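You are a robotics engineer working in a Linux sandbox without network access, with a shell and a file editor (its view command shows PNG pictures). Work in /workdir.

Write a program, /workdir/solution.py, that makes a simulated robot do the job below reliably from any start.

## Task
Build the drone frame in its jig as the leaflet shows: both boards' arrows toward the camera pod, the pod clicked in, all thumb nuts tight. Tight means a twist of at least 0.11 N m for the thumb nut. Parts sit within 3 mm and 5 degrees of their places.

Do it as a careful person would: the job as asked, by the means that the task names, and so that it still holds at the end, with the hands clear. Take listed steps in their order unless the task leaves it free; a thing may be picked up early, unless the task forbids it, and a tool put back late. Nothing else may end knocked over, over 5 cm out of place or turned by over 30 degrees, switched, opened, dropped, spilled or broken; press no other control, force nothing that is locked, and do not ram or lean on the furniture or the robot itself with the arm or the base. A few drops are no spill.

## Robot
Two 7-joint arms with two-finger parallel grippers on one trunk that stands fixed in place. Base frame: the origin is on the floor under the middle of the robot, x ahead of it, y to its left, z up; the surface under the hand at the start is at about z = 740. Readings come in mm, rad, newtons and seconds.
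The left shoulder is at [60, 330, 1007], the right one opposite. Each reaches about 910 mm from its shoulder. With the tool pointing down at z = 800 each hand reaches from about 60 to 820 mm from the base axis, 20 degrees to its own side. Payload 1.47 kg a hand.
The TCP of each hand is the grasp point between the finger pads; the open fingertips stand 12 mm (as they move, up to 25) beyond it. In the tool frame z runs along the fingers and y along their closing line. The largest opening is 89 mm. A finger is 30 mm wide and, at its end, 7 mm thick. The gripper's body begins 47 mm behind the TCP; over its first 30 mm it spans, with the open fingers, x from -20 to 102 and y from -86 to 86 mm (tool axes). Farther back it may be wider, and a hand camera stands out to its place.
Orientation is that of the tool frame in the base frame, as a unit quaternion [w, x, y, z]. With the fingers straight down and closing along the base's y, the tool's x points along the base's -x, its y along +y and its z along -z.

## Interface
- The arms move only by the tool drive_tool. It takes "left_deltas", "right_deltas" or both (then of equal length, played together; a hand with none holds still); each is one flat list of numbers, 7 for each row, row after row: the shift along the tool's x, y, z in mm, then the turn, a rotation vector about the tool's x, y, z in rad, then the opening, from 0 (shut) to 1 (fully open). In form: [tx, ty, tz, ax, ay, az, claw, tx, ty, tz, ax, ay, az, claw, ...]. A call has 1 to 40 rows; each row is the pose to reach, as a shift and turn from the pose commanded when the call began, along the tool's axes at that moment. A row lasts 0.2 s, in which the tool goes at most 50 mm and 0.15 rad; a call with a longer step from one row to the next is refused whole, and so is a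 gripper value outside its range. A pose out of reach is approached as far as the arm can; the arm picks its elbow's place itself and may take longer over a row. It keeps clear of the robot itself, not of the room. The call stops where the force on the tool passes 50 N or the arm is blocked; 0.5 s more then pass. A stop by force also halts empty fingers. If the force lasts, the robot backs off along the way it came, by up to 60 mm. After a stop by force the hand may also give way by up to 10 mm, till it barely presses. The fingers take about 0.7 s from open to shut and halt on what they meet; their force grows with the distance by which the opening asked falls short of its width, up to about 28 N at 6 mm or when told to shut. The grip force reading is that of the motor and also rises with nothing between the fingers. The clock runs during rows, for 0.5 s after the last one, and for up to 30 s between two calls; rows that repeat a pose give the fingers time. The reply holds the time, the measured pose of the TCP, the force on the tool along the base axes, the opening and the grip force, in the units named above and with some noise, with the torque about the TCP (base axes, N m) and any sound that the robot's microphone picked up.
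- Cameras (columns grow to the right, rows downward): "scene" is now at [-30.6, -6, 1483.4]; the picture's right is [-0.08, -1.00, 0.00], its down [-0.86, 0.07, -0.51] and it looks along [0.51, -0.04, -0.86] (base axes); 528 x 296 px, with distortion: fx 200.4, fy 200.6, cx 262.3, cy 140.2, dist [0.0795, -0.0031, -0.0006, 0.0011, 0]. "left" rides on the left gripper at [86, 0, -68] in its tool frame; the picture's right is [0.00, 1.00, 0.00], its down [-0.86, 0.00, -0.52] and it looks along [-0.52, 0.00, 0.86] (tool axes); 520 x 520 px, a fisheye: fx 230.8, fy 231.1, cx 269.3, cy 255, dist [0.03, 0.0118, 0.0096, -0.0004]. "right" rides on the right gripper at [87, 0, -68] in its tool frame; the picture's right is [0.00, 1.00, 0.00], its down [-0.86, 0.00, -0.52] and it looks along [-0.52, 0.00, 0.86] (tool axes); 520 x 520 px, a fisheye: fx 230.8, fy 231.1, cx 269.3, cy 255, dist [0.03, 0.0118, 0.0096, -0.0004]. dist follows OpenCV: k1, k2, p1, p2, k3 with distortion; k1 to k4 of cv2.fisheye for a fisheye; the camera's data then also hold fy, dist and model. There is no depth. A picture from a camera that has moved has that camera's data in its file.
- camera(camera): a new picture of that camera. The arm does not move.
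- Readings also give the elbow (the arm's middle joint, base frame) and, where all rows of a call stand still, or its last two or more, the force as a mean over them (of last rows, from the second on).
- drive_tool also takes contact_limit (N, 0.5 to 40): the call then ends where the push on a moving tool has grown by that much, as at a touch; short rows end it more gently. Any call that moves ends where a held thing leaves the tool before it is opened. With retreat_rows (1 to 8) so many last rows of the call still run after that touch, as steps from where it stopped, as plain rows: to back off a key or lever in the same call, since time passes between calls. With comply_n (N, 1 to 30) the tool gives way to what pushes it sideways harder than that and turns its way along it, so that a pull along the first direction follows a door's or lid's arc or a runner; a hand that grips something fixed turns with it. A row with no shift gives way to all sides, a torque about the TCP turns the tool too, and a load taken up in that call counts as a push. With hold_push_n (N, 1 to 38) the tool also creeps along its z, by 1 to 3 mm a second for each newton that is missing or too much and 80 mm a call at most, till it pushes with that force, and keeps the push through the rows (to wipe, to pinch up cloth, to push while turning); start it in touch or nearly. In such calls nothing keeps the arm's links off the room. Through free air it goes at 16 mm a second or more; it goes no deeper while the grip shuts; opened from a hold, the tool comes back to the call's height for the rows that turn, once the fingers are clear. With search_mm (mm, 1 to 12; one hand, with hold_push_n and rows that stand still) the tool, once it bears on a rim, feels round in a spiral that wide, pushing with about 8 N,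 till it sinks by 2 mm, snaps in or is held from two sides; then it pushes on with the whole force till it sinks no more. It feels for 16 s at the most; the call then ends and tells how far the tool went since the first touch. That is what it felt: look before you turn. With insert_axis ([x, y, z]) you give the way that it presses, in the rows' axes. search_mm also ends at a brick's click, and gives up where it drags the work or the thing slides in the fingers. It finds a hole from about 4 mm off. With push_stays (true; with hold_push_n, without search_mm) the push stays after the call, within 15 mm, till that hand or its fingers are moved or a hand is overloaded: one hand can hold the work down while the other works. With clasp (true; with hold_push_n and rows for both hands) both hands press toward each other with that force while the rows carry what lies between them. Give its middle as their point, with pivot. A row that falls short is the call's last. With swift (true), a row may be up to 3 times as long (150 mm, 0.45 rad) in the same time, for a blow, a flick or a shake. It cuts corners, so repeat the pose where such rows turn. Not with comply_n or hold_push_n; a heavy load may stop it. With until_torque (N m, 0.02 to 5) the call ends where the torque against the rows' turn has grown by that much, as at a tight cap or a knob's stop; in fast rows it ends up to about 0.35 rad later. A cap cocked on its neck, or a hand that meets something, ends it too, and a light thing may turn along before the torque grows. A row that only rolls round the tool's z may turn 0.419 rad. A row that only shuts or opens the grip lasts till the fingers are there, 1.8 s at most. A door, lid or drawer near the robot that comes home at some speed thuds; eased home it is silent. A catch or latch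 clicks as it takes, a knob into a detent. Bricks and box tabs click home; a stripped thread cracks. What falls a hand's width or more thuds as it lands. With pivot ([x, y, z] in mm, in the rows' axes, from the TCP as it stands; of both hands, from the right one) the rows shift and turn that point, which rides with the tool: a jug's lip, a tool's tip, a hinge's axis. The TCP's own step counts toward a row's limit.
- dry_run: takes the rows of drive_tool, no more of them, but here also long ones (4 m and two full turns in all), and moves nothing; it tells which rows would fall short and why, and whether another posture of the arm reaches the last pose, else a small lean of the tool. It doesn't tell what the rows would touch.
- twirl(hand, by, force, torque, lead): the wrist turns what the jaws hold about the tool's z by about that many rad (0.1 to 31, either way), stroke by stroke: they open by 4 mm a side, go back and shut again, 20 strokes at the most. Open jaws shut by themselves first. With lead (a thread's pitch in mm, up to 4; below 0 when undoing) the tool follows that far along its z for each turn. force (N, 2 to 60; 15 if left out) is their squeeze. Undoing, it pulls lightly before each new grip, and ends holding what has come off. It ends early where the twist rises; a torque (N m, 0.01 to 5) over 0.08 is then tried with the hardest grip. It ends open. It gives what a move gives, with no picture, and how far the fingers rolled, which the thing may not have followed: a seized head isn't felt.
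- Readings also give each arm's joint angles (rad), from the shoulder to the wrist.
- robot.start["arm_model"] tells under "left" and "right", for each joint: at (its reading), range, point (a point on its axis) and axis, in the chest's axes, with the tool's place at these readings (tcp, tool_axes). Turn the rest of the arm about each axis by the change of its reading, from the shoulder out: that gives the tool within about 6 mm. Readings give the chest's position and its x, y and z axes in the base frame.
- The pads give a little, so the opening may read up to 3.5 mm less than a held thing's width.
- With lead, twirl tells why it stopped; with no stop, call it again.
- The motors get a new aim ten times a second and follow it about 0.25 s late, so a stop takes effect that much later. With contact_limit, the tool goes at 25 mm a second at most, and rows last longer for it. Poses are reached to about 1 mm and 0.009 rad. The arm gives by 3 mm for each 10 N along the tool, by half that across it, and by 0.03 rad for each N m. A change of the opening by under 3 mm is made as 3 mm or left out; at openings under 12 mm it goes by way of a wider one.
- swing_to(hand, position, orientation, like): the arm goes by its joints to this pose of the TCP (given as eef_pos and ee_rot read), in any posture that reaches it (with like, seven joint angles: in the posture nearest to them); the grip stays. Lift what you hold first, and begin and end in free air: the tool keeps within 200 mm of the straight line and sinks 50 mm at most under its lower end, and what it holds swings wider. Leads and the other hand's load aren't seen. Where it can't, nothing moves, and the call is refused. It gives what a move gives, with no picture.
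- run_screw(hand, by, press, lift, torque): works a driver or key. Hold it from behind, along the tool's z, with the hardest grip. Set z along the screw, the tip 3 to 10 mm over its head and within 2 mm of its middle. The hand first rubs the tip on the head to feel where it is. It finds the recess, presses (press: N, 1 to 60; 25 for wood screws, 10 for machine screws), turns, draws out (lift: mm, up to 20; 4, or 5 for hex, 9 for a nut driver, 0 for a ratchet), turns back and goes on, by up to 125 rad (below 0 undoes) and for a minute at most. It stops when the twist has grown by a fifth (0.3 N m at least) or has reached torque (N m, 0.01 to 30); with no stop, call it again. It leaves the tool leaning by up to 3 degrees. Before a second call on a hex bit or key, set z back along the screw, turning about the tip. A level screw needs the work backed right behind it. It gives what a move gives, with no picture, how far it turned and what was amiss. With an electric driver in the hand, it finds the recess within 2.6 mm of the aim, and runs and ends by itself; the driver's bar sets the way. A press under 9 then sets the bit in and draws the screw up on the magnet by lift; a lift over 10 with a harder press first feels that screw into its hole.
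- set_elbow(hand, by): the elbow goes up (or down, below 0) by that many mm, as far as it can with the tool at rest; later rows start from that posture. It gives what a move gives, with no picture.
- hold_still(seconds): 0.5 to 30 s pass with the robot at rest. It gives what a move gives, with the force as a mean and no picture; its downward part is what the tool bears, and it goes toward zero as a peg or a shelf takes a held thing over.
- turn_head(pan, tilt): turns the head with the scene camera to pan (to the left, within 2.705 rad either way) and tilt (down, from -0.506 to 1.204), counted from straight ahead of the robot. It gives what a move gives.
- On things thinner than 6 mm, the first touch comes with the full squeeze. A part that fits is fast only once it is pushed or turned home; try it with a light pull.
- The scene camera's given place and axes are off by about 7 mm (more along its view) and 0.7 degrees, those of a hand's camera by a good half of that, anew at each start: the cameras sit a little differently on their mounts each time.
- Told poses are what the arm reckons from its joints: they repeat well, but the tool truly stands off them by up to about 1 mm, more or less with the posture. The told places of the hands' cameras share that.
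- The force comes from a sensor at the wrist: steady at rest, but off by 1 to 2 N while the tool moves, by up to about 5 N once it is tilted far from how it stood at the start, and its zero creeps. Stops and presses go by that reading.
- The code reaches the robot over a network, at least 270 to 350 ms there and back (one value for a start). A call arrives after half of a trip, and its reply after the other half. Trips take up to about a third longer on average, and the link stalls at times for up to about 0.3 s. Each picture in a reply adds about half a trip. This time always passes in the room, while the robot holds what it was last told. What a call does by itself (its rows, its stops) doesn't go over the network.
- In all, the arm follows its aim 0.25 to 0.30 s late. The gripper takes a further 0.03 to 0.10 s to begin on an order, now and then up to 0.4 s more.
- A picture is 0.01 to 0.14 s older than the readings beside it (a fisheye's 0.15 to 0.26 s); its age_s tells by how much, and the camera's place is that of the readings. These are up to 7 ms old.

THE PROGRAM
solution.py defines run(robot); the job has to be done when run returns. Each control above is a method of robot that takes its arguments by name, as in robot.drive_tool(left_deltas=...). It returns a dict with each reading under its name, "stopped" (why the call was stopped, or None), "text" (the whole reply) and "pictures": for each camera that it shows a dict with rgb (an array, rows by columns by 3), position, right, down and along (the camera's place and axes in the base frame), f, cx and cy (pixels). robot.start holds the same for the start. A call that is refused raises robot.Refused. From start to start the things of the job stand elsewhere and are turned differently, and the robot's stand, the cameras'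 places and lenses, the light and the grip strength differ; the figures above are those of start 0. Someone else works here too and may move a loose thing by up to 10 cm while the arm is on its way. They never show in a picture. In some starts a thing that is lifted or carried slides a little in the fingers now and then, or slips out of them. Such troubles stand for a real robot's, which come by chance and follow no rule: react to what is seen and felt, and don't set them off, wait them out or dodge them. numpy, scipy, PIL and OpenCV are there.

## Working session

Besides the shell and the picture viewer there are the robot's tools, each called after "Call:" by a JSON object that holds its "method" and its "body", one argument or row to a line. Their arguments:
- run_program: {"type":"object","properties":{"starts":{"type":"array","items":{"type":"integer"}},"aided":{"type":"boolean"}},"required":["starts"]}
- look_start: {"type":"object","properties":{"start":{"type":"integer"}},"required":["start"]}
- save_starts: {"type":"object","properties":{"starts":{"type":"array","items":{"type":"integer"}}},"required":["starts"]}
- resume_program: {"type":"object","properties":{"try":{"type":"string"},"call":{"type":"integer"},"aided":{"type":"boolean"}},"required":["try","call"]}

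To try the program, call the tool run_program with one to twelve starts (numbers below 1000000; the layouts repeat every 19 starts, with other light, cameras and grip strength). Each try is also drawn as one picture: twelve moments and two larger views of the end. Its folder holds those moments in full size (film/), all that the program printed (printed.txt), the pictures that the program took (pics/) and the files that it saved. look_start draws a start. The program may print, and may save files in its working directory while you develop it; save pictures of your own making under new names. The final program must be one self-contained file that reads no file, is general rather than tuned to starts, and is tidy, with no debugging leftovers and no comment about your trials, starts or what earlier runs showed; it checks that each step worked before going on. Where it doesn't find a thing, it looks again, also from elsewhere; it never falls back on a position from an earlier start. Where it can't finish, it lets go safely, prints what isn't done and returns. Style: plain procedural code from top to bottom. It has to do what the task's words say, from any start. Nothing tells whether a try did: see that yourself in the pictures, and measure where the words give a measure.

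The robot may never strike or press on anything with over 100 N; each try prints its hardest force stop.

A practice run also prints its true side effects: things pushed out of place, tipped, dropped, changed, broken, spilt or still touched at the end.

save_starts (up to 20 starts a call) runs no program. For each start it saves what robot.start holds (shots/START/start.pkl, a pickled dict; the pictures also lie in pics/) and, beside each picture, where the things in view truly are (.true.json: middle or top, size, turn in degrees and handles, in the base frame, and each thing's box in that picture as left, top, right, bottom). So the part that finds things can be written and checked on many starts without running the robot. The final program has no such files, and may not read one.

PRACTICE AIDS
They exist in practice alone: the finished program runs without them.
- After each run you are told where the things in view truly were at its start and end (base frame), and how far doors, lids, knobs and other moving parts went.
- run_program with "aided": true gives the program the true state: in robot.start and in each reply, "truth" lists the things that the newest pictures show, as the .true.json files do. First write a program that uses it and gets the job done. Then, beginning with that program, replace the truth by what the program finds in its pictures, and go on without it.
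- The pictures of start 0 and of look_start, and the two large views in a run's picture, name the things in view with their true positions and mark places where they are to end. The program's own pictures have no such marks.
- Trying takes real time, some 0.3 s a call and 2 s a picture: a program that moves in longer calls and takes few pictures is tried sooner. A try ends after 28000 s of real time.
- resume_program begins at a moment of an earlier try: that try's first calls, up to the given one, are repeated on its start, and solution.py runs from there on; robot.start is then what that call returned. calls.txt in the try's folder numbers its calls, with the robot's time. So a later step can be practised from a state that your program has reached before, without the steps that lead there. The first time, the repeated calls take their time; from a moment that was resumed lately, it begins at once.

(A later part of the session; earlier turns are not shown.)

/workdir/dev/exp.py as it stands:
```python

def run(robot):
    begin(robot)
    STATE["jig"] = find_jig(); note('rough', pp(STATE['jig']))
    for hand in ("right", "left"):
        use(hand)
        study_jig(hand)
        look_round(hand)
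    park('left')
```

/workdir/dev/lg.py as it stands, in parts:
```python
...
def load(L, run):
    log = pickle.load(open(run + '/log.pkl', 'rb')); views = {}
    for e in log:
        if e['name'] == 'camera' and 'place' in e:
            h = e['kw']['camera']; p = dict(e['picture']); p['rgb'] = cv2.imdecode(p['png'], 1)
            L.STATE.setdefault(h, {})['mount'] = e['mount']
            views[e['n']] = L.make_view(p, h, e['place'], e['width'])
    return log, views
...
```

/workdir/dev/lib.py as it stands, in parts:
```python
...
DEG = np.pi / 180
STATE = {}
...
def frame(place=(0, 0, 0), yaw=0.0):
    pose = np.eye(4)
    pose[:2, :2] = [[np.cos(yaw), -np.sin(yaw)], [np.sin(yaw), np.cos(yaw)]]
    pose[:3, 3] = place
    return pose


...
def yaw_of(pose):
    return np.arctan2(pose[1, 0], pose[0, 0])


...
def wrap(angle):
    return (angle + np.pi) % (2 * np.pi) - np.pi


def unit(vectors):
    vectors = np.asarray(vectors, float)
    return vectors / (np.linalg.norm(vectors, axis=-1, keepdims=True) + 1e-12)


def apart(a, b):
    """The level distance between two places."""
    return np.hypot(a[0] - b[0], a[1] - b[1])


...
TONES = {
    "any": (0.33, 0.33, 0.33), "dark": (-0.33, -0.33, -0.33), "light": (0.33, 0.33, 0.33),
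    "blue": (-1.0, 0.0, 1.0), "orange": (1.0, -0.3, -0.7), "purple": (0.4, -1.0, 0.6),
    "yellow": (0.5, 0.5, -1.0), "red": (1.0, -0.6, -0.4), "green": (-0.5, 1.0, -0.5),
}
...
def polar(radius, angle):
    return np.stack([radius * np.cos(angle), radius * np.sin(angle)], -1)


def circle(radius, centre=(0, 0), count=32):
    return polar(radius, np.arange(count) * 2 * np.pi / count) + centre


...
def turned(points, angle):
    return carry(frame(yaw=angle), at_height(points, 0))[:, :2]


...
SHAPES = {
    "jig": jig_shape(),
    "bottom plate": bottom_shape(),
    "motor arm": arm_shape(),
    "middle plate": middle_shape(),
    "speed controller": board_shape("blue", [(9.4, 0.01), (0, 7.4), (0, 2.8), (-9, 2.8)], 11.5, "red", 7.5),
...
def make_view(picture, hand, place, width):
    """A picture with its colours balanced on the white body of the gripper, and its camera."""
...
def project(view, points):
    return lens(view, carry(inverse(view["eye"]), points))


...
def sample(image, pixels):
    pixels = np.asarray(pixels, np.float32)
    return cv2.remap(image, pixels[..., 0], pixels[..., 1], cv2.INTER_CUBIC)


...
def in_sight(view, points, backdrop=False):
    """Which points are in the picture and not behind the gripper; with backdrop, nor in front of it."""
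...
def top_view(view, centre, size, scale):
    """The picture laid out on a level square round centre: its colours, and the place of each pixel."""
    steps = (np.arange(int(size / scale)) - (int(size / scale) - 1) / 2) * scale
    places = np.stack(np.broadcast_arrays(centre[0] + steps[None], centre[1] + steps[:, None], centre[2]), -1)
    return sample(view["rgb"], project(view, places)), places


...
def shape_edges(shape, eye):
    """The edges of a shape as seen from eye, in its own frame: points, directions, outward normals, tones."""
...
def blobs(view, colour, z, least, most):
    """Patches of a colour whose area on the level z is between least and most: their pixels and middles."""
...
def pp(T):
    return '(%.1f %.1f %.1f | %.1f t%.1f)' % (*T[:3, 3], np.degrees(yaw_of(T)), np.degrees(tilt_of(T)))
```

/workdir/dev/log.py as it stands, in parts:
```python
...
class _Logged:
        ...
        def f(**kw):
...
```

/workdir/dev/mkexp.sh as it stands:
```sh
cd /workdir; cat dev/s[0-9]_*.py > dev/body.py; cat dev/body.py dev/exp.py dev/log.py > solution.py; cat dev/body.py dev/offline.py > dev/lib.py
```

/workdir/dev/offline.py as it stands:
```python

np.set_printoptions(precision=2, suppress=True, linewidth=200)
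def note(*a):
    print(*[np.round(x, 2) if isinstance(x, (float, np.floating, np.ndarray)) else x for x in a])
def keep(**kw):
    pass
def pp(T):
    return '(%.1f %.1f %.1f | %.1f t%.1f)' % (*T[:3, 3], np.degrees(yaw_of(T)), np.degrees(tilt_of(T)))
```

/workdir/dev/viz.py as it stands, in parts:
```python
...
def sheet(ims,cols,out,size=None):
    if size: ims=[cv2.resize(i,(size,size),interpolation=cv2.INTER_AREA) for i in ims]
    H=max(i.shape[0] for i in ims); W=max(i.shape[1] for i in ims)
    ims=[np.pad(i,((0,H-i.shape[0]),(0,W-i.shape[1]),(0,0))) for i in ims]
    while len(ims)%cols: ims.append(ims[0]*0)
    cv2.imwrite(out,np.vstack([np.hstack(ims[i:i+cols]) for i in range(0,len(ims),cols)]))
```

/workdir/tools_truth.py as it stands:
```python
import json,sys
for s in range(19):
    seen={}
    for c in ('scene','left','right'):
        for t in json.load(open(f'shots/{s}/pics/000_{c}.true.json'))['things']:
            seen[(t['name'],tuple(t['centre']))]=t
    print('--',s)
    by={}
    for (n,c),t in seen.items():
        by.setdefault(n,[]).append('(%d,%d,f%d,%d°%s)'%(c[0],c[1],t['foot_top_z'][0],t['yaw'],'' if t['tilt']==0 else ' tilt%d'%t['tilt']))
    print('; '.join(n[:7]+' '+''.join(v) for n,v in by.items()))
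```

```bash
cd /workdir; python3 tools_truth.py | cut -c1-700; cat dev/exp_common.py; ls runs | tail -30; cat shots/1/pics/000_right.true.json | head -c 1500
```

```text
-- 0
motor a (459,372,f753,0°)(459,314,f753,0°)(586,238,f740,-73°)(459,198,f753,0°); middle  (318,215,f753,-90°); top pla (318,332,f753,-90°); speed c (318,-210,f753,-90°); flight  (318,-292,f753,-90°); spacer (554,-316,f740,-164°)(508,-143,f740,-92°)(587,-167,f740,-20°)(607,-214,f740,-113°); thumb n (255,-242,f740,-139°)(405,-145,f740,-20°)(420,-277,f745,47°)(406,-342,f745,-34°)
-- 1
motor a (564,275,f753,-4°)(560,217,f753,-4°)(556,159,f753,-4°)(568,74,f750,21° tilt2); middle  (412,128,f753,-94°); top pla (420,245,f753,-94°); speed c (418,-310,f753,-90°); flight  (418,-392,f753,-90°); spacer (638,-248,f740,132°)(656,-451,f740,-8°)(574,-304,f745,97°)(638,-284,f740,96°); thumb n (497,-308,f745,75°)(344,-487,f740,-84°)(521,-546,f740,114°)(360,-356,f740,120°)
-- 2
motor a (559,326,f753,-9°)(550,269,f753,-9°)(540,212,f753,-9°)(531,154,f753,-9°); middle  (394,194,f753,-99°); top pla (413,309,f753,-99°); speed c (367,-236,f753,-90°); flight  (366,-318,f753,-90°); spacer (668,-300,f740,117°)(581,-421,f740,168°)(604,-389,f740,-113°)(551,-229,f745,-146°); thumb n (383,-428,f740,177°)(292,-435,f740,-161°)(462,-347,f745,-80°)(432,-199,f745,-50°)
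-- 3
motor a (506,319,f753,-1°)(505,261,f753,-1°)(503,203,f753,-1°)(647,145,f740,108°); middle  (361,166,f753,-91°); top pla (364,283,f753,-91°); speed c (368,-260,f753,-90°); flight  (368,-342,f753,-90°); spacer (664,-197,f740,-86°)(659,-282,f740,151°)(607,-324,f740,-164°)(639,-248,f740,74°); thumb n (476,-233,f745,-32°)(420,-273,f745,-166°)(294,-341,f740,88°)(444,-339,f745,123°)
-- 4
motor a (645,370,f740,-2° tilt10)(678,246,f740,87°)(574,308,f753,6°)(559,198,f753,0°); middle  (418,215,f753,-90°); top pla (418,332,f753,-90°); speed c (418,-210,f753,-90°); flight  (418,-292,f753,-90°); spacer (574,-207,f745,163°)(653,-206,f740,-90°)(740,-163,f740,1°)(660,-291,f740,-143°); thumb n (403,-150,f740,-66°)(461,-174,f745,106°)(462,-383,f740,2°)(349,-140,f740,17°)
-- 5
motor a (659,322,f753,0°)(659,264,f753,0°)(659,206,f753,0°)(772,112,f739,27° tilt9); middle  (518,165,f753,-90°); top pla (518,282,f753,-90°); speed c (524,-248,f753,-88°); flight  (526,-330,f753,-88°); spacer (681,-230,f745,-74°)(684,-330,f745,-110°)(802,-355,f740,-83°); thumb n (590,-431,f740,-61°)(570,-216,f745,-136°)(522,-432,f740,154°)(705,-435,f740,-93°); camera  (605,-335,f745,82°)
-- 6
motor a (556,417,f753,-1°)(690,368,f740,104°)(555,301,f753,-1°)(591,228,f753,20°); middle  (413,262,f753,-91°); top pla (414,379,f753,-91°); speed c (446,-291,f753,0°); flight  (528,-291,f753,0°); spacer (669,-121,f740,5°)(642,-215,f740,-122°)(416,-87,f745,68°)(734,-152,f740,61°); thumb n (464,-232,f745,-154°)(460,-107,f745,-22°)(342,-276,f740,140°)(531,-102,f745,-28°)
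-- 7
motor a (636,291,f740,-119°)(543,409,f745,-102° tilt3)(509,308,f753,-4°)(505,250,f753,-4°); middle  (365,276,f753,-94°); top pla (373,393,f753,-94°); speed c (368,-160,f753,-90°); flight  (368,-242,f753,-90°); spacer (637,-101,f740,177°)(610,-318,f740,-101°)(604,-196,f740,91°)(687,-224,f740,86°); thumb n (427,-123,f745,35°)(437,-259,f745,-71°)(293,-147,f740,-125°)(436,-334,f740,-116°)
-- 8
motor a (548,418,f753,-2°)(546,360,f753,-2°)(696,330,f740,-108°)(542,245,f753,-2°); middle  (401,267,f753,-92°); top pla (405,383,f753,-92°); speed c (418,-160,f753,-90°); flight  (418,-242,f753,-90°); spacer (651,-244,f740,-158°)(659,-203,f740,-25°)(613,-224,f745,-5°)(656,-132,f740,32°); thumb n (493,-187,f745,-15°)(504,-149,f745,48°)(407,-95,f740,-92°)(556,-239,f745,65°)
-- 9
motor a (540,319,f753,0°)(541,261,f753,0°)(541,203,f753,0°)(686,100,f740,-88°); middle  (400,161,f753,-90°); top pla (399,278,f753,-90°); speed c (425,-247,f753,-90°); flight  (426,-329,f753,-90°); spacer (617,-263,f745,32°)(727,-173,f740,-19°)(730,-323,f740,-172°)(650,-421,f740,74°); thumb n (553,-436,f740,16°)(356,-279,f740,174°)(459,-425,f740,172°)(521,-236,f745,49°)
-- 10
motor a (805,447,f740,79°)(685,431,f753,5°)(691,373,f753,5°)(774,313,f753,-159°); middle  (553,319,f753,-85°); top pla (543,435,f753,-85°); speed c (518,-110,f753,-90°); flight  (518,-192,f753,-90°); spacer (753,-200,f740,-147°)(771,-104,f740,-8°)(667,-215,f745,-68°)(756,-62,f740,73°); thumb n (520,-281,f740,82°)(607,-143,f745,93°)(450,-42,f740,-87°)(614,-91,f745,137°)
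-- 11
motor a (724,381,f737,-94° tilt22)(730,147,f740,-104°)(610,256,f753,0°)(610,198,f753,0°); middle  (468,215,f753,-90°); top pla (468,332,f753,-90°); speed c (474,-229,f753,-88°); flight  (477,-310,f753,-88°); spacer (774,-120,f740,129°)(737,-227,f740,43°)(695,-142,f740,136°)(643,-255,f745,-85°); thumb n (560,-285,f745,23°)(400,-213,f740,130°)(548,-332,f745,128°)(613,-204,f745,85°)
-- 12
motor a (509,472,f753,0°)(509,414,f753,0°)(509,356,f753,0°)(637,234,f739,141° tilt7); middle  (368,315,f753,-90°); top pla (368,432,f753,-90°); speed c (368,-110,f753,-90°); flight  (368,-192,f753,-90°); spacer (607,-113,f740,-37°)(605,-175,f740,-91°)(690,-118,f740,92°)(678,-215,f740,-40°); thumb n (545,-275,f740,-95°)(293,-116,f740,53°)(481,-244,f745,93°)(448,-212,f745,50°)
-- 13
motor a (618,461,f753,0°)(618,403,f753,0°)(652,343,f753,-10°)(618,287,f753,0°); middle  (477,304,f753,-90°); top pla (476,421,f753,-90°); speed c (468,-110,f753,-90°); flight  (468,-192,f753,-90°); spacer (621,-156,f745,151°)(653,-273,f740,-180°)(731,-112,f740,136°)(785,-139,f740,-99°); thumb n (522,-85,f745,123°)(550,-120,f745,103°)(582,-50,f740,129°)(521,-44,f740,-55°)
-- 14
motor a (553,311,f753,-3°)(549,253,f753,-3°)(706,220,f740,-125°)(543,137,f753,-3°); middle  (403,162,f753,-93°); top pla (409,279,f753,-93°); speed c (418,-260,f753,-90°); flight  (418,-342,f753,-90°); spacer (743,-189,f740,78°)(694,-211,f740,-36°)(651,-278,f740,-155°)(594,-362,f745,31°); thumb n (491,-225,f745,107°)(368,-188,f740,-33°)(452,-437,f740,43°)(349,-308,f740,133°)
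-- 15
motor a (689,270,f753,170°)(610,214,f753,0°)(712,21,f738,6° tilt9)(709,147,f744,162° tilt5); middle  (468,115,f753,-90°); top pla (468,232,f753,-90°); speed c (445,-314,f753,-78°); flight  (462,-394,f753,-78°); spacer (688,-309,f740,158°)(701,-406,f740,24°)(702,-259,f740,115°)(770,-453,f740,66°); thumb n (398,-240,f740,-60°)(530,-378,f745,54°)(496,-265,f745,96°)(473,-486,f740,169°)
-- 16
motor a (607,359,f753,-9°)(598,302,f753,-9°)(590,245,f753,-9°)(641,174,f745,159° tilt10); middle  (444,225,f753,-99°); top pla (461,341,f753,-99°); speed c (418,-210,f753,-90°); flight  (418,-292,f753,-90°); spacer (572,-386,f740,42°)(694,-215,f740,2°)(595,-201,f745,124°)(605,-140,f740,-138°); thumb n (461,-145,f740,132°)(490,-313,f745,27°)(343,-307,f740,-26°)(506,-179,f745,-150°)
-- 17
motor a (548,364,f753,-3°)(656,308,f737,90° tilt26)(541,248,f753,-3°)(655,174,f740,164° tilt7); middle  (397,216,f753,-93°); top pla (404,333,f753,-93°); speed c (418,-210,f753,-90°); flight  (418,-292,f753,-90°); spacer (591,-293,f745,39°)(585,-143,f740,92°)(659,-270,f740,-7°)(757,-225,f740,-59°); thumb n (515,-386,f740,172°)(388,-383,f740,9°)(468,-386,f740,-171°)(512,-342,f745,64°)
-- 18
motor a (650,368,f753,2°)(652,310,f753,2°)(654,252,f753,2°)(787,256,f740,-99°); middle  (514,206,f753,-88°); top pla (510,323,f753,-88°); speed c (504,-245,f753,-87°); flight  (507,-327,f753,-87°); spacer (760,-180,f740,65°)(753,-149,f740,-44°)(693,-142,f740,105°); thumb n (447,-243,f740,168°)(634,-361,f745,-88°)(611,-158,f740,-179°)(569,-149,f740,12°); camera  (575,-259,f745,109°)


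def setup0(robot):
    begin(robot)
    STATE['left']['mount'] = MOUNT @ twist([-1.936, 3.015, -0.365, .00196, .00643, -.00352])
    STATE['right']['mount'] = MOUNT @ twist([3.292, -2.504, 7.12, -.00305, -.00335, .00205])
def rep(h, tag='', ref=None):
    r = STATE['reading']; T = tool_pose(h)
    extra = r['text'].split('head pan')[-1].split('\n', 1)[1:]
    note(tag, 'pos', T[:3, 3] if ref is None else T[:3, 3] - ref[:3, 3], 'F', r[h + '_contact_force'], 'M', r[h + '_ft_torque'], 'w', width_of(h), 'g', r[h + '_grip_force'], '|', ' / '.join(extra).replace('\n', ' / '), '|' , [l for l in r['text'].split('\n') if 'sound' in l or 'heard' in l])
def turn_to(h, target, via_yaw=None, **kw):
    if via_yaw is not None:
        mid = tool_at((STATE[h]['aim'][:3, 3] + target[:3, 3]) / 2, via_yaw); go(h, mid, **kw)
    go(h, target, **kw)
def pick0(h, kind, guess, grip, opening, squeeze, spread=(3, 3, 3, .01, .01, .1)):
    g = guess @ grip
    go(h, shifted(g, (0, 0, 90)), opening=60); v1 = look(h)
    go(h, shifted(g, (0, 0, 45))); v2 = look(h)
    P = fit([v1, v2], SHAPES[kind], guess, spread); note(kind, pp(P), agreement([v1, v2], SHAPES[kind], P))
    P = frame(P[:3, 3], yaw_of(P))
    g = P @ grip
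    go(h, shifted(g, (0, 0, 15)), opening=opening, rest=2); settle(h, shifted(g, (0, 0, 15)))
    go(h, g, step=5, contact_limit=6, rest=1); rep(h, 'down', g)
    go(h, STATE[h]['aim'], opening=squeeze, rest=2); rep(h, 'shut', g)
    held = inverse(tool_pose(h)) @ P
    go(h, shifted(g, (0, 0, 20)), step=10); go(h, shifted(g, (0, 0, 90)), step=30); rep(h, 'up', g)
    v = look(h)
    H = fit([v], SHAPES[kind], v['tool'] @ held, [1, 1, .3, .005, .01, .02])
    note('in hand', untwist(inverse(v['tool'] @ held) @ H) * [1, 1, 1, 1e3, 1e3, 1e3], agreement([v], SHAPES[kind], H))
    return inverse(v['tool']) @ H
def rehold(h, kind, held):
    v = look(h)
    H = fit([v], SHAPES[kind], v['tool'] @ held, [1, 1, .3, .005, .01, .02])
    J = fit([v], SHAPES['jig'], STATE[h]['jig'], [1, 1, .2, 0, 0, .01])
    note('in hand', untwist(inverse(v['tool'] @ held) @ H) * [1, 1, 1, 1e3, 1e3, 1e3], agreement([v], SHAPES[kind], H), 'jig', pp(J))
    return inverse(v['tool']) @ H
def jig0(h, yaws):
    vs = []
    for yaw in yaws:
        go(h, tool_at((430, 0, 850), yaw * DEG)); vs.append(look(h))
    J = fit(vs, SHAPES['jig'], frame((430, 0, 753), np.pi / 2), [3, 3, 3, 0, 0, .05])
    B = fit(vs, SHAPES['bottom plate'], J, [3, 3, 0, 0, 0, .05])
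    note('jig', pp(J), pp(B)); STATE[h]['jig'] = J
    return J

YAW = {'left': 0.0, 'right': 0.0}
def fly(h, place, yaw, opening=None, step=45):
    a = STATE[h]['aim']; y0 = YAW[h]; place = np.array(place, float)
    n = int(max(1, np.ceil(np.linalg.norm(place - a[:3, 3]) / step), np.ceil(abs(yaw - y0) / 0.14)))
    path = [tool_at(a[:3, 3] + (place - a[:3, 3]) * i / n, y0 + (yaw - y0) * i / n) for i in range(1, n + 1)]
    for i in range(0, n, 20):
        drive(h, path[i:i + 20], opening)
    YAW[h] = yaw
def near(yaw, ref):
    return ref + wrap(yaw - ref)
def tyaw(T):
    return yaw_of(T @ FLIP)
def pick1(h, kind, guess, grip, opening, ref, squeeze=0, spread=(3, 3, 3, .01, .01, .1)):
    g = guess @ grip; y = near(tyaw(g), ref * DEG)
    fly(h, [g[0, 3], g[1, 3], 865], y, 70); v1 = look(h)
    fly(h, g[:3, 3] + [0, 0, 50], y); v2 = look(h)
    P = fit([v1, v2], SHAPES[kind], guess, spread); note(kind, pp(P), agreement([v1, v2], SHAPES[kind], P))
    P = frame(P[:3, 3], yaw_of(P)); g = P @ grip
    go(h, shifted(g, (0, 0, 12)), opening=opening, rest=2)
    go(h, g, step=5, contact_limit=6, rest=1); rep(h, 'down', g)
    go(h, STATE[h]['aim'], opening=squeeze); rep(h, 'shut', g)
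    held = inverse(tool_pose(h)) @ P
    drive(h, line(g, shifted(g, (0, 0, 16)), 8) + line(shifted(g, (0, 0, 16)), frame((0, 0, 865 - g[2, 3])) @ g, 30))
    rep(h, 'up', g)
    if width_of(h) < 3: raise SystemError('lost')
    v = look(h)
    sp = np.array([1, 1, .3, .005, .01, .02]) * (np.array(spread) > 0)
    H = fit([v], SHAPES[kind], v['tool'] @ held, sp)
    note('in hand', untwist(inverse(v['tool'] @ held) @ H) * [1, 1, 1, 1e3, 1e3, 1e3], agreement([v], SHAPES[kind], H))
    return inverse(v['tool']) @ H
def place1(h, kind, held, seat, ref, clear, opening, stop=0.5, push=False):
    goal = seat @ inverse(held); y = near(tyaw(goal), ref * DEG)
    fly(h, [goal[0, 3], goal[1, 3], 865], y, step=35)
    go(h, shifted(goal, (0, 0, clear + 3)), step=20)
    v = look(h); H = fit([v], SHAPES[kind], v['tool'] @ held, [1, 1, .3, .005, .01, .02])
    note('over', untwist(inverse(v['tool'] @ held) @ H) * [1, 1, 1, 1e3, 1e3, 1e3], agreement([v], SHAPES[kind], H)); rep(h, 'over', goal)
    if width_of(h) < 3: raise SystemError('lost')
    go(h, shifted(goal, (0, 0, stop)), step=4, contact_limit=12, rest=1); rep(h, 'in', goal)
    if tool_pose(h)[2, 3] - goal[2, 3] > stop + 2.5 and not push and opening is not None:
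        drive(h, [STATE[h]['aim']] * 4, hold_push_n=8, search_mm=3); rep(h, 'search', goal)
    if push:
        go(h, STATE[h]['aim'], rest=10, hold_push_n=15); rep(h, 'push 15', goal)
        go(h, STATE[h]['aim'], rest=10, hold_push_n=30); rep(h, 'push 30', goal)
    if opening is None:
        return goal
    go(h, STATE[h]['aim'], opening=opening); rep(h, 'open', goal)
    go(h, shifted(goal, (0, 0, 865 - goal[2, 3])), step=20)
    v = look(h); P = fit([v], SHAPES[kind], seat, [2, 2, .3, .003, .003, .05]); note('seated', untwist(inverse(seat) @ P) * [1, 1, 1, 1e3, 1e3, 1e3], agreement([v], SHAPES[kind], P))
002_start1
003_start0
004_start0
005_start0
006_start0
007_start0
008_start0
009_start0
010_start0
011_start0
012_start0
013_start0
014_start10
014_start15
014_start5
014_start8
015_start20
015_start21
015_start23
015_start25
015_start26
015_start28
015_start30
015_start31
015_start32
015_start35
015_start36
015_start37
{"time_s": 0.0, "things": [{"name": "motor arm", "centre": [564.0, 275.0, 772.0], "size": [143.0, 30.0, 38.0], "yaw": -4.0, "tilt": 0, "foot_top_z": [753.0, 791.0], "box": [458, 246, 484, 294]}, {"name": "motor arm", "centre": [560.0, 217.0, 772.0], "size": [143.0, 30.0, 38.0], "yaw": -4.0, "tilt": 0, "foot_top_z": [753.0, 791.0], "box": [445, 244, 471, 294]}, {"name": "motor arm", "centre": [556.0, 159.0, 772.0], "size": [143.0, 30.0, 38.0], "yaw": -4.0, "tilt": 0, "foot_top_z": [753.0, 791.0], "box": [429, 242, 457, 294]}, {"name": "motor arm", "centre": [568.0, 74.0, 772.0], "size": [143.0, 30.0, 38.0], "yaw": 21.0, "tilt": 2, "foot_top_z": [750.0, 793.0], "box": [410, 247, 425, 298]}, {"name": "middle plate", "centre": [412.0, 128.0, 755.0], "size": [84.0, 84.0, 3.0], "yaw": -94.0, "tilt": 0, "foot_top_z": [753.0, 756.0], "box": [433, 191, 474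, 234]}, {"name": "top plate", "centre": [420.0, 245.0, 756.0], "size": [122.0, 84.0, 6.0], "yaw": -94.0, "tilt": 0, "foot_top_z": [753.0, 759.0], "box": [465, 200, 506, 239]}, {"name": "speed controller", "centre": [418.0, -310.0, 757.0], "size": [45.0, 41.0, 8.0], "yaw": -90.0, "tilt": 0, "foot_top_z": [753.0, 761.0], "box": [241, 196, 268, 219]}, {"name": "flight controller", "centre": [418.0, -392.0, 757.0], "size": [38.0, 38.0, 8.0], "yaw": -90.0, "tilt": 0, "foot_top_z": [753.0, 761.0], "box": [197, 197, 222, 218]}, {"name": "spacer", "centre": [638.0, -248.0, 754.0], "size": [11.0, 11.0, 28.0], "yaw": 132.0, "tilt": 0, "foot_t
```

View /workdir/start0/pics/000_scene.png

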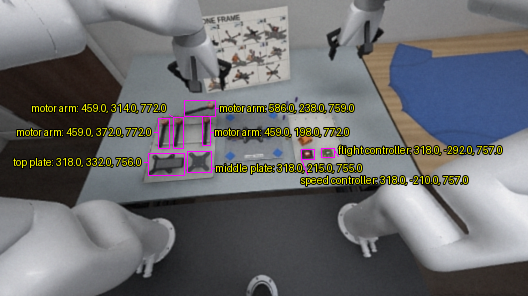

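```bash
cd /workdir; cat > dev/data.py <<'E'
import pickle, cv2, json, glob, numpy as np, sys
sys.path.insert(0,'/workdir/dev')
RUNS = sorted(glob.glob('/workdir/runs/014_start*')+glob.glob('/workdir/runs/015_start*'), key=lambda r:int(r.split('start')[1])%19)
def start_of(run): return int(run.rstrip('/').split('start')[1])
def survey(L, run):
    log = pickle.load(open(run + '/log.pkl', 'rb')); views = []
    cams=[e for e in log if e['name']=='camera' and 'place' in e]
    for h in ('left','right'):
        m=[e['mount'] for e in cams if e['kw']['camera']==h]
        L.STATE.setdefault(h, {})['mount'] = m[-1] if m else L.MOUNT
    for e in cams:
        h = e['kw']['camera']; p = dict(e['picture']); p['rgb'] = cv2.imdecode(p['png'], 1)
        v=L.make_view(p, h, e['place'], e['width']); v['n']=e['n']; v['stack']=e['stack']; views.append(v)
    L.STATE['jig']=cams[-1]['jig']; L.STATE['views']=views
    return views
PODS={0:(386,-219,113),2:(433,-278,-90),4:(500,-320,4),5:(605,-335,82),6:(527,-217,-106),7:(430,-179,84),8:(487,-250,63),16:(510,-236,-45),18:(575,-259,109)}
def truth(layout):
    seen={}
    for c in ('scene','left','right'):
        for t in json.load(open(f'/workdir/shots/{layout}/pics/000_{c}.true.json'))['things']:
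            seen[(t['name'],tuple(t['centre']))]=t
    out=[(t['name'],np.array(t['centre']),t['yaw'],t['tilt'],t['foot_top_z'][0]) for t in seen.values()]
    if layout in PODS and not any(o[0]=='camera pod' for o in out):
        out.append(('camera pod',np.array([*PODS[layout][:2],766.]),PODS[layout][2],0,745))
    if layout==5: out.append(('spacer',np.array([832,-217,754.]),0,0,740))
    if layout==18: out.append(('spacer',np.array([793,-123,754.]),0,0,740))
    return out
E
cat > dev/t3.py <<'E'
import lib as L, data, viz, cv2, numpy as np, sys
run=[r for r in data.RUNS if data.start_of(r)==int(sys.argv[1])][0]
vs=data.survey(L,run)
ims=[]
for v in vs:
    if 'look_round' in v['stack']:
        ims.append(np.clip(v['rgb'],0,255).astype(np.uint8)[:,:,::-1]); print(v['hand'],v['eye'][:3,3])
viz.sheet(ims,3,'/workdir/tmp/a.png')
E
cd dev; sh mkexp.sh; cd /workdir/dev; python3 t3.py 15
```

```text
right [ 660.26 -245.85  989.77]
right [ 664.45 -369.13  989.75]
right [ 490.01 -313.44  989.79]
left [658.76 202.37 983.28]
left [672.48 308.26 984.21]
left [510.67 255.24 983.88]
```

View /workdir/tmp/a.png

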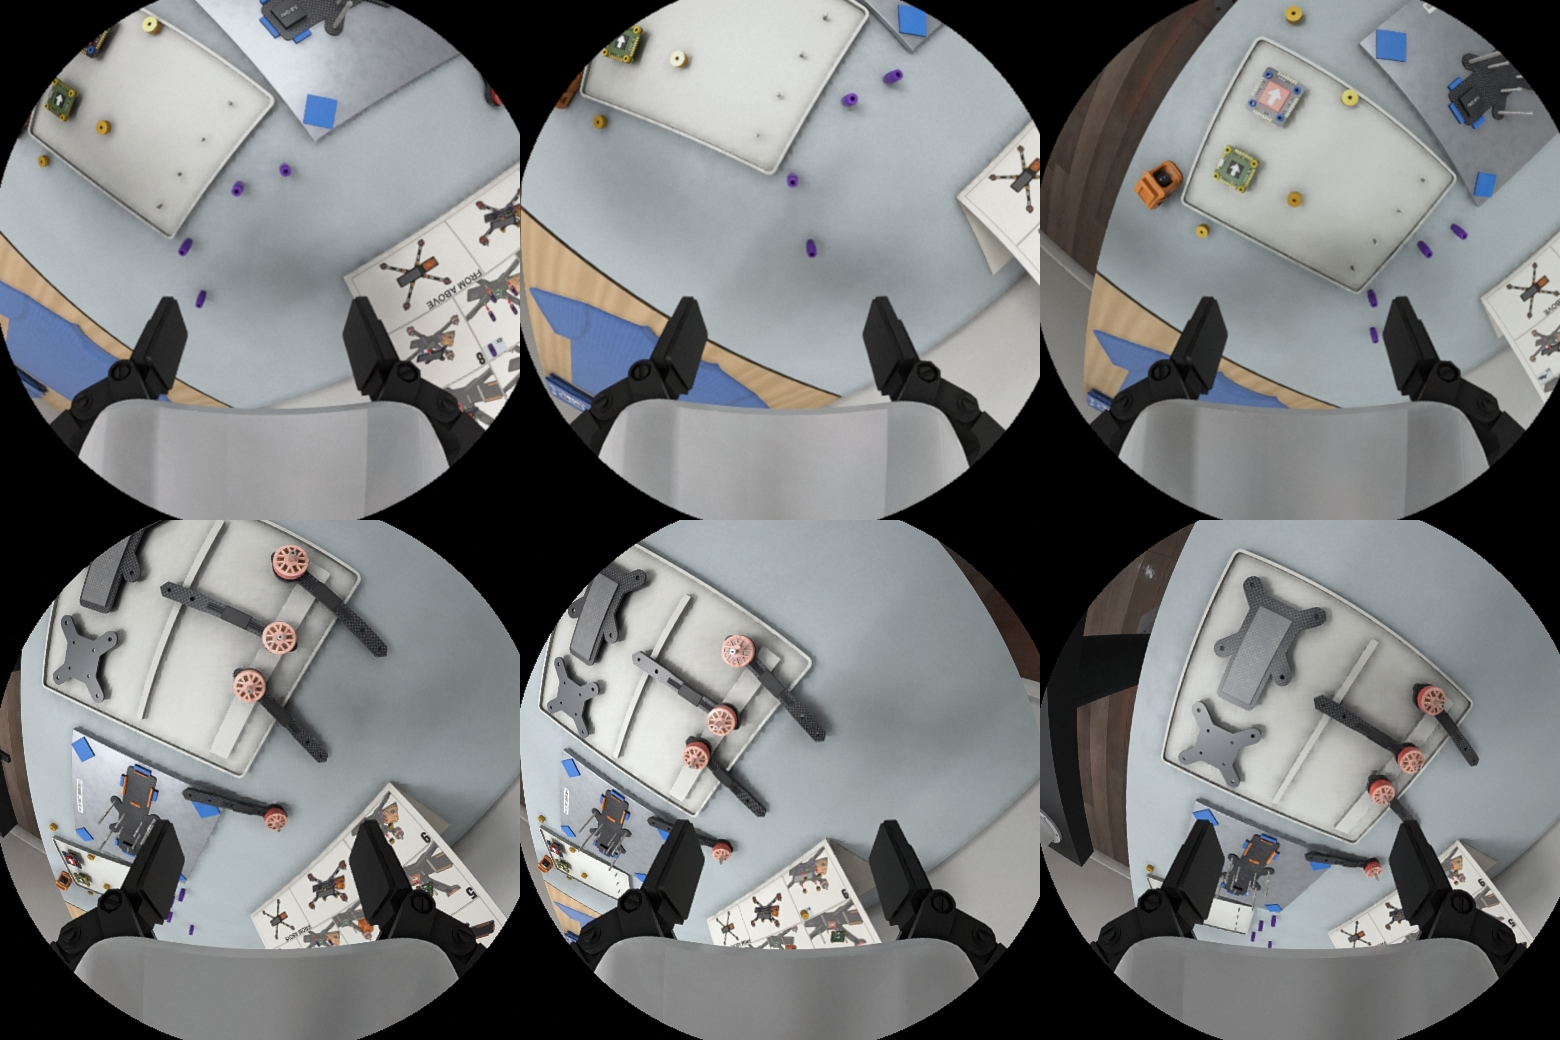

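```bash
cd /workdir/dev; cat > t4.py <<'E'
import lib as L, data, viz, cv2, numpy as np, sys
st={}
crops={}
for run in data.RUNS:
    vs=data.survey(L,run); lay=data.start_of(run)%19
    print(data.start_of(run),lay,L.pp(L.STATE['jig']),end='; ')
    for name,c,yaw,tilt,foot in data.truth(lay):
        if name=='motor arm':
            if tilt: continue
            p=np.r_[c[:2]+L.polar(52.7,np.radians(yaw)),foot+19]; r=9
        elif name=='thumb nut': p=np.r_[c[:2],foot+7]; r=5
        elif name=='spacer': p=np.r_[c[:2],foot+16]; r=3
        elif name=='speed controller': p=np.r_[c[:2],foot+7]; r=9
        elif name=='flight controller': p=np.r_[c[:2],foot+5]; r=11
        elif name=='camera pod': p=np.r_[c[:2],foot+20]; r=14
        else: p=np.r_[c[:2],foot+3]; r=10
        for v in vs:
            if L.apart(p,v['eye'][:3,3])<1.1*(v['eye'][2,3]-p[2]) and L.in_sight(v,p[None]+np.c_[L.circle(15,count=6),np.zeros(6)]).all():
                px=L.project(v,p+np.c_[L.circle(r,count=16),np.zeros(16)])
                hsv=cv2.cvtColor(np.maximum(L.sample(v['rgb'],px[None]),0),cv2.COLOR_RGB2HSV)[0]
                if name in('motor arm','speed controller'): hsv[:,0]=(hsv[:,0]+180)%360-180
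                st.setdefault(name,[]).append(np.median(hsv,0))
                q=L.project(v,p); s=28
                crops.setdefault(name,[]).append((np.median(hsv,0)[1],cv2.getRectSubPix(np.clip(v['rgb'],0,255).astype(np.uint8),(2*s,2*s),tuple(map(float,q)))[:,:,::-1]))
print()
for k,a in st.items():
    print(k,len(a),'\n',np.percentile(np.array(a),[0,3,20,50,80,97,100],axis=0).T)
rows=[]
for k,a in crops.items():
    a=sorted(a,key=lambda x:x[0]); idx=np.linspace(0,1,13)**2*(len(a)-1)
    rows+= [cv2.resize(a[int(i)][1],None,fx=2,fy=2,interpolation=cv2.INTER_CUBIC) for i in idx]
viz.sheet(rows,13,'/workdir/tmp/a.png')
E
python3 t4.py
```

```text
20 1 (530.4 -98.9 752.2 | 90.1 t0.0); 21 2 (480.0 -50.5 752.6 | 90.1 t0.0); 23 4 (529.4 0.2 752.0 | 89.9 t0.0); 5 5 (629.9 -49.4 752.0 | 90.1 t0.0); 25 6 (530.4 50.2 752.2 | 90.0 t0.0); 26 7 (480.2 50.2 752.5 | 90.0 t0.0); 8 8 (530.5 50.4 752.7 | 90.1 t0.0); 28 9 (529.9 -49.6 752.2 | 90.1 t0.0); 10 10 (629.3 100.5 752.4 | 90.2 t0.0); 30 11 (580.1 0.2 753.2 | 90.0 t0.0); 31 12 (480.1 100.6 752.5 | 90.2 t0.0); 32 13 (580.0 100.2 752.5 | 89.8 t0.0); 15 15 (581.0 -100.0 752.9 | 90.3 t0.0); 35 16 (528.4 -0.6 752.3 | 90.0 t0.0); 36 17 (529.9 0.1 752.2 | 90.2 t0.0); 37 18 (629.8 0.1 752.8 | 89.9 t0.0); 
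motor arm 167 
 [[  7.96  11.86  13.74  15.45  16.77  18.36  19.32]
 [  0.16   0.2    0.3    0.34   0.36   0.39   0.44]
 [129.42 138.59 158.9  178.27 196.65 214.23 231.95]]
middle plate 52 
 [[211.29 215.1  223.18 226.9  236.69 279.39 323.84]
 [  0.01   0.02   0.04   0.05   0.07   0.09   0.09]
 [ 83.18  85.91  97.91 122.67 144.57 158.61 159.6 ]]
top plate 23 
 [[ 33.16  34.76  48.75 214.73 233.21 258.8  267.  ]
 [  0.01   0.01   0.02   0.02   0.04   0.04   0.04]
 [103.17 106.86 122.29 145.57 148.24 153.92 155.14]]
speed controller 52 
 [[  3.05   3.27   4.02   4.52   5.24   8.56  15.2 ]
 [  0.24   0.37   0.64   0.69   0.71   0.75   0.75]
 [129.38 141.35 164.25 180.12 210.73 240.45 247.19]]
flight controller 22 
 [[ 74.03  77.31  85.34  92.52  97.83 101.05 102.04]
 [  0.1    0.1    0.11   0.14   0.27   0.31   0.31]
 [ 94.8  100.28 117.23 153.77 173.87 186.19 190.78]]
spacer 233 
 [[260.7  261.51 262.79 264.53 267.41 273.   281.97]
 [  0.33   0.48   0.59   0.61   0.63   0.64   0.67]
 [ 90.22  99.51 114.83 128.18 140.1  181.4  237.63]]
thumb nut 241 
 [[ 39.46  40.25  41.21  42.1   50.99  77.27 175.26]
 [  0.03   0.1    0.53   0.69   0.73   0.75   0.76]
 [110.46 132.66 153.18 180.89 209.64 247.14 279.28]]
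camera pod 25 
 [[ 22.79  23.18  24.09  24.99  26.36  27.85  28.15]
 [  0.6    0.61   0.64   0.67   0.7    0.71   0.71]
 [128.21 132.18 166.76 181.14 194.49 206.23 210.44]]
```

View /workdir/tmp/a.png

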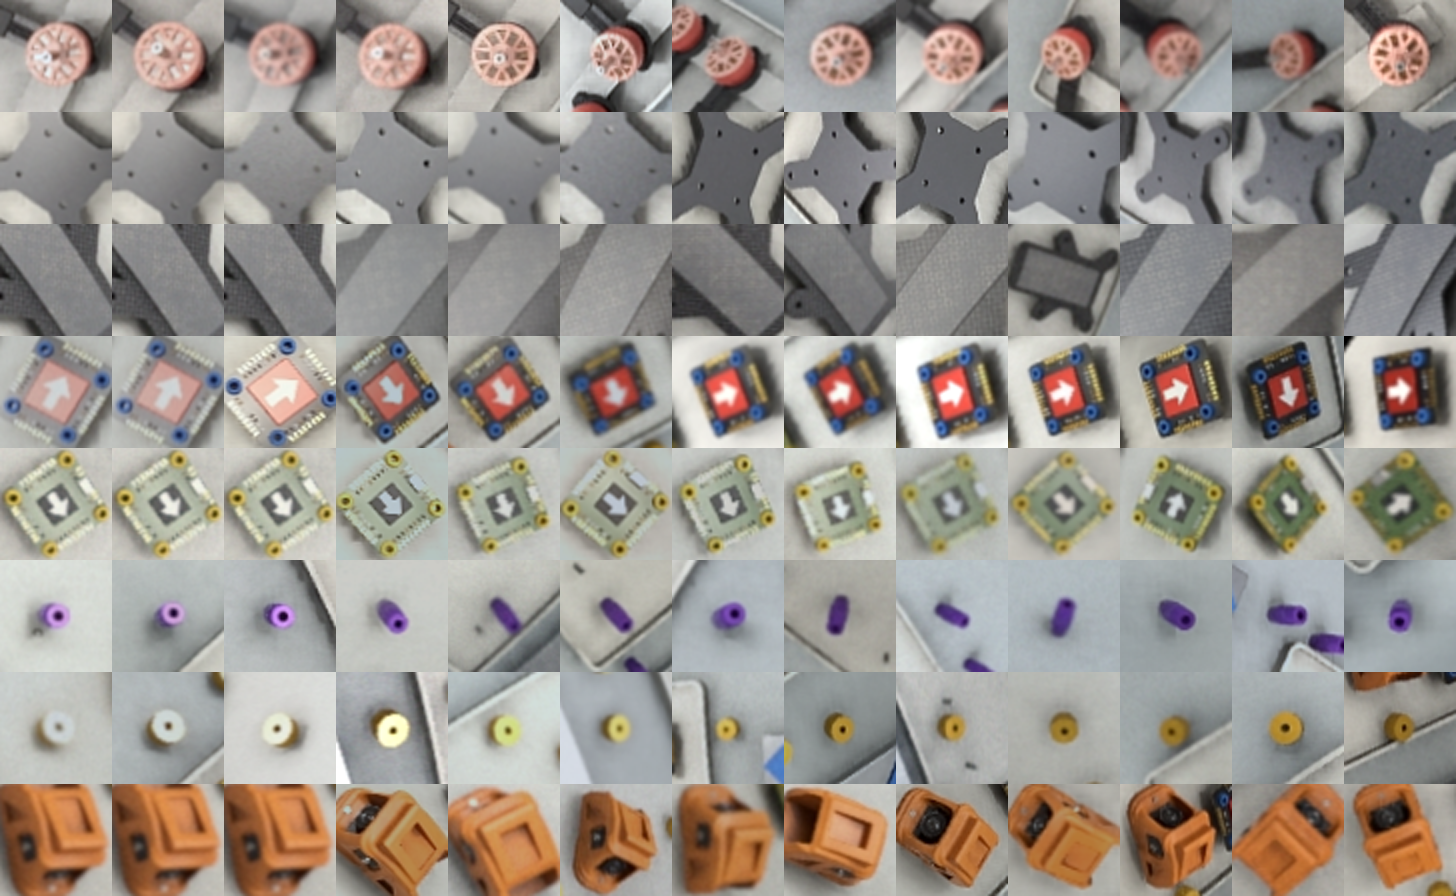

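```bash
cd /workdir/dev; sed -i 's/^COLOURS = .*/COLOURS = {"blue": (200, 232, 0.42, 70), "orange": (18, 35, 0.5, 70), "red": (350, 22, 0.17, 90),\n           "purple": (250, 300, 0.27, 50), "yellow": (35, 66, 0.33, 80)}/' s5_jig.py
cat > s6_parts.py <<'E'


# ---------------------------------------------------------------- finding the parts

def spots(views, colour, z, least, most):
    """The places of patches of a colour that lie about the height z, each from all the views that show it."""
    lines = [(number, view["eye"][:3, 3], unit(blob["middle"] - view["eye"][:3, 3]))
             for number, view in enumerate(views) for blob in blobs(view, colour, z, least, most)]
    lines.sort(key=lambda line: line[2][2])

    def meeting(group):
        across = [np.eye(3) - np.outer(way, way) for _, _, way in group]
        normal = sum(across) + np.diag([0, 0, 0.01])
        return np.linalg.solve(normal, sum(a @ line[1] for a, line in zip(across, group)) + [0, 0, 0.01 * z])

    def miss(line, place):
        return np.linalg.norm(np.cross(place - line[1], line[2]))

    places = []
    while lines:
        group, rest = lines[:1], []
        for line in lines[1:]:
            place = meeting(group + [line])
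            fits = abs(place[2] - z) < 22 and all(miss(other, place) < 1.5 + 0.07 * np.sqrt(most) for other in group + [line])
            (group if fits and all(line[0] != other[0] for other in group) else rest).append(line)
        places.append(meeting(group))
        lines = rest
    return places


def matches(view, kind, z, turns):
    """The poses at which a flat part on the level z fits the edges of one view best."""
    scale, eye = 1.5, view["eye"][:3, 3]
    point, _, out, tone = shape_edges(SHAPES[kind], np.array([0, 0, 1000.0]))
    chosen = np.linspace(0, len(point) - 1, 70).astype(int)
    centre = eye + 0.35 * (eye[2] - z) * view["eye"][:3, 2]
    colours, places = top_view(view, (centre[0], centre[1], z + point[:, 2].mean()), 2.2 * (eye[2] - z) + 100, scale)
    seen = cv2.erode(in_sight(view, places).astype(np.float32), np.ones((5, 5)))
    answers = {}
    for name in set(tone):
        down, right = np.gradient(cv2.GaussianBlur(colours @ np.float32(TONES[name]), (0, 0), 0.8))
        strength = np.hypot(down, right) + 1e-6
        for k in range(16):
            along = -(right * np.cos(k * np.pi / 8) + down * np.sin(k * np.pi / 8)) / strength
            answer = np.maximum(np.abs(along) if name == "any" else along, 0) ** 6 * strength / (strength + 3) * seen
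            answers[name, k] = np.pad(cv2.GaussianBlur(answer.astype(np.float32), (0, 0), 0.8), 60)
    size, yaws, scores = len(seen), np.arange(0, 2 * np.pi / turns - 0.01, 5 * DEG), []
    for yaw in yaws:
        offsets = np.round(turned(point[chosen, :2], yaw) / scale).astype(int) + 60
        ways = np.round((np.arctan2(out[chosen, 1], out[chosen, 0]) + yaw) * 8 / np.pi).astype(int) % 16
        scores.append(sum(answers[name, k][y:y + size, x:x + size] for name, k, (x, y) in zip(tone[chosen], ways, offsets)))
    best, poses = np.max(scores, 0), []
    for _ in range(3):
        row, column = np.unravel_index(best.argmax(), best.shape)
        poses.append((best[row, column] / 70, frame((*places[row, column, :2], z), yaws[np.argmax([s[row, column] for s in scores])])))
        best[max(0, row - 20):row + 20, max(0, column - 20):column + 20] = 0
    return poses
E
sh mkexp.sh; cd /workdir/dev; cat > t5.py <<'E'
import lib as L, data, viz, cv2, numpy as np, sys, time
for run in data.RUNS:
    vs=data.survey(L,run); lay=data.start_of(run)%19; tr=data.truth(lay)
    print('--',data.start_of(run),lay)
    t0=time.time()
    for kind,turns,hand in (('middle plate',4,'left'),('top plate',1,'left'),('speed controller',1,'right'),('flight controller',1,'right')):
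        t=[x for x in tr if x[0]==kind][0]; c=t[1][:2]+(L.polar(18.8,np.radians(t[2])) if kind=='top plate' else 0)
        s=''
        for v in vs:
            if v['hand']!=hand: continue
            ms=L.matches(v,kind,753,turns)
            good=[m for m in ms if L.apart(m[1][:3,3],c)<6]; bad=[m[0] for m in ms if L.apart(m[1][:3,3],c)>=6]
            s+=' %s/%.2f'%('%.2f(%d)'%(good[0][0],np.degrees(L.wrap(L.yaw_of(good[0][1])-np.radians(t[2])))) if good else '-',max(bad))
        print(kind[:6],s)
    print('%.1f s'%(time.time()-t0))
    if lay>7: break
E
python3 t5.py
```

```text
-- 20 1
middle  0.34(94)/0.43 -/0.40 -/0.46 0.59(179)/0.44 -/0.44 -/0.40 0.45(179)/0.35 0.57(179)/0.48
top pl  -/0.49 -/0.48 -/0.50 -/0.48 -/0.51 -/0.48 -/0.39 -/0.59
speed   0.49(-180)/0.23 0.30(-180)/0.19 -/0.19 0.49(-180)/0.21 -/0.21 -/0.17 -/0.22 0.49(-180)/0.22
flight  0.28(-180)/0.19 -/0.17 -/0.17 -/0.21 -/0.17 -/0.24 -/0.22 0.47(-180)/0.20
11.4 s
-- 21 2
middle  0.46(179)/0.44 -/0.40 -/0.48 0.59(179)/0.42 -/0.45 -/0.42 0.57(179)/0.33 0.54(179)/0.47
top pl  -/0.50 -/0.51 -/0.53 -/0.48 -/0.50 -/0.48 -/0.45 -/0.60
speed   -/0.20 0.50(-180)/0.21 -/0.20 0.36(-180)/0.19 0.51(-180)/0.22 -/0.20 -/0.19 0.51(-180)/0.23
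flight  -/0.16 -/0.19 -/0.18 -/0.20 0.38(-180)/0.23 -/0.22 -/0.20 0.44(-180)/0.20
11.4 s
-- 23 4
middle  0.55(90)/0.43 -/0.43 -/0.49 0.62(90)/0.44 -/0.43 -/0.43 0.35(90)/0.35 0.59(90)/0.48
top pl  -/0.50 -/0.51 -/0.52 -/0.53 -/0.51 -/0.49 -/0.35 -/0.56
speed   0.49(-180)/0.23 -/0.18 -/0.20 0.47(-180)/0.19 -/0.20 -/0.19 -/0.26 0.51(-180)/0.24
flight  -/0.22 -/0.17 -/0.17 -/0.19 -/0.15 -/0.20 -/0.20 0.49(-180)/0.22
12.3 s
-- 5 5
middle  0.61(90)/0.44 0.35(90)/0.43 -/0.47 0.58(90)/0.43 -/0.42 0.57(90)/0.36 0.61(90)/0.35 0.57(90)/0.48
top pl  -/0.54 -/0.49 -/0.52 -/0.52 -/0.49 -/0.47 -/0.48 -/0.58
speed   0.47(178)/0.22 0.39(178)/0.18 -/0.21 0.48(178)/0.20 -/0.20 0.48(178)/0.22 0.48(178)/0.24 0.48(178)/0.23
flight  0.35(178)/0.21 -/0.17 -/0.16 -/0.20 -/0.16 -/0.21 0.36(178)/0.20 0.39(-2)/0.20
12.4 s
-- 25 6
middle  0.59(90)/0.43 -/0.44 -/0.47 0.57(90)/0.44 -/0.44 -/0.44 -/0.36 0.54(90)/0.46
top pl  -/0.52 -/0.51 -/0.52 -/0.49 -/0.51 -/0.50 -/0.33 -/0.56
speed   -/0.22 -/0.18 -/0.21 -/0.17 -/0.20 -/0.20 -/0.24 0.50(-180)/0.24
flight  -/0.18 -/0.15 -/0.17 -/0.19 -/0.16 -/0.21 0.41(-180)/0.22 0.39(-180)/0.20
12.8 s
-- 26 7
middle  0.50(179)/0.42 -/0.43 -/0.49 0.58(179)/0.45 -/0.43 -/0.43 -/0.34 0.55(179)/0.52
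top pl  -/0.51 -/0.50 -/0.52 -/0.50 -/0.50 -/0.48 -/0.37 -/0.60
speed   0.52(-180)/0.23 0.26(-180)/0.20 -/0.20 0.48(-180)/0.23 -/0.20 -/0.18 0.22(-180)/0.23 0.50(-180)/0.22
flight  -/0.22 -/0.17 -/0.17 -/0.22 -/0.16 -/0.22 -/0.21 0.49(-180)/0.22
12.8 s
-- 8 8
middle  0.59(91)/0.46 0.50(91)/0.43 -/0.43 -/0.48 0.54(91)/0.44 -/0.43 -/0.43 -/0.35 0.50(91)/0.43
top pl  -/0.54 -/0.51 -/0.52 -/0.53 -/0.50 -/0.49 -/0.48 -/0.37 -/0.53
speed   0.49(-180)/0.23 0.28(-180)/0.18 -/0.20 0.46(-180)/0.18 -/0.20 -/0.17 -/0.21 0.47(-180)/0.23
flight  0.32(-180)/0.22 -/0.18 -/0.18 -/0.20 -/0.16 -/0.23 -/0.19 0.45(-180)/0.21
13.7 s
```

```bash
cd /workdir/dev; python3 - <<'E'
s=open('s6_parts.py').read()
s=s.replace("""    chosen = np.linspace(0, len(point) - 1, 70).astype(int)
""","""    chosen, tone = np.linspace(0, len(point) - 1, 70).astype(int), np.where(tone == "any", "dark", tone)
""").replace("""np.maximum(np.abs(along) if name == "any" else along, 0) ** 6""","np.maximum(along, 0) ** 6")
open('s6_parts.py','w').write(s)
s=open('t5.py').read().replace("c=t[1][:2]+(","c=t[1][:2]-(").replace("if lay>7","if lay>4")
open('t5.py','w').write(s)
E
sh mkexp.sh; cd /workdir/dev; python3 t5.py
```

```text
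-- 20 1
middle  -/0.34 -/0.34 -/0.41 0.40(179)/0.42 -/0.38 -/0.35 -/0.37 0.40(179)/0.46
top pl  -/0.44 -/0.44 -/0.45 -/0.46 -/0.47 -/0.42 -/0.31 0.54(179)/0.36
speed   0.49(-180)/0.23 0.30(-180)/0.19 -/0.19 0.49(-180)/0.21 -/0.21 -/0.17 -/0.22 0.49(-180)/0.22
flight  0.28(-180)/0.19 -/0.17 -/0.17 -/0.21 -/0.17 -/0.24 -/0.22 0.47(-180)/0.20
13.6 s
-- 21 2
middle  0.36(179)/0.36 -/0.35 -/0.43 0.41(179)/0.40 -/0.40 -/0.38 -/0.36 0.41(179)/0.45
top pl  -/0.45 -/0.45 -/0.48 -/0.45 -/0.46 -/0.43 -/0.31 0.57(179)/0.39
speed   -/0.20 0.50(-180)/0.21 -/0.20 0.36(-180)/0.19 0.51(-180)/0.22 -/0.20 -/0.19 0.51(-180)/0.23
flight  -/0.16 -/0.19 -/0.18 -/0.20 0.38(-180)/0.23 -/0.22 -/0.20 0.44(-180)/0.20
12.9 s
-- 23 4
middle  0.46(90)/0.35 -/0.37 -/0.43 0.43(90)/0.41 -/0.37 -/0.38 -/0.33 0.46(90)/0.47
top pl  -/0.44 -/0.46 -/0.47 -/0.45 -/0.46 -/0.44 -/0.28 0.55(-180)/0.39
speed   0.49(-180)/0.23 -/0.18 -/0.20 0.47(-180)/0.19 -/0.20 -/0.19 -/0.26 0.51(-180)/0.24
flight  -/0.22 -/0.17 -/0.17 -/0.19 -/0.15 -/0.20 -/0.20 0.49(-180)/0.22
12.2 s
-- 5 5
middle  0.52(90)/0.36 -/0.38 -/0.40 -/0.40 -/0.35 -/0.37 -/0.41 0.41(90)/0.46
top pl  -/0.47 -/0.44 -/0.48 -/0.47 -/0.43 -/0.33 -/0.34 0.53(-180)/0.37
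speed   0.47(178)/0.22 0.39(178)/0.18 -/0.21 0.48(178)/0.20 -/0.20 0.48(178)/0.22 0.48(178)/0.24 0.48(178)/0.23
flight  0.35(178)/0.21 -/0.17 -/0.16 -/0.20 -/0.16 -/0.21 0.36(178)/0.20 0.39(-2)/0.20
12.8 s
```

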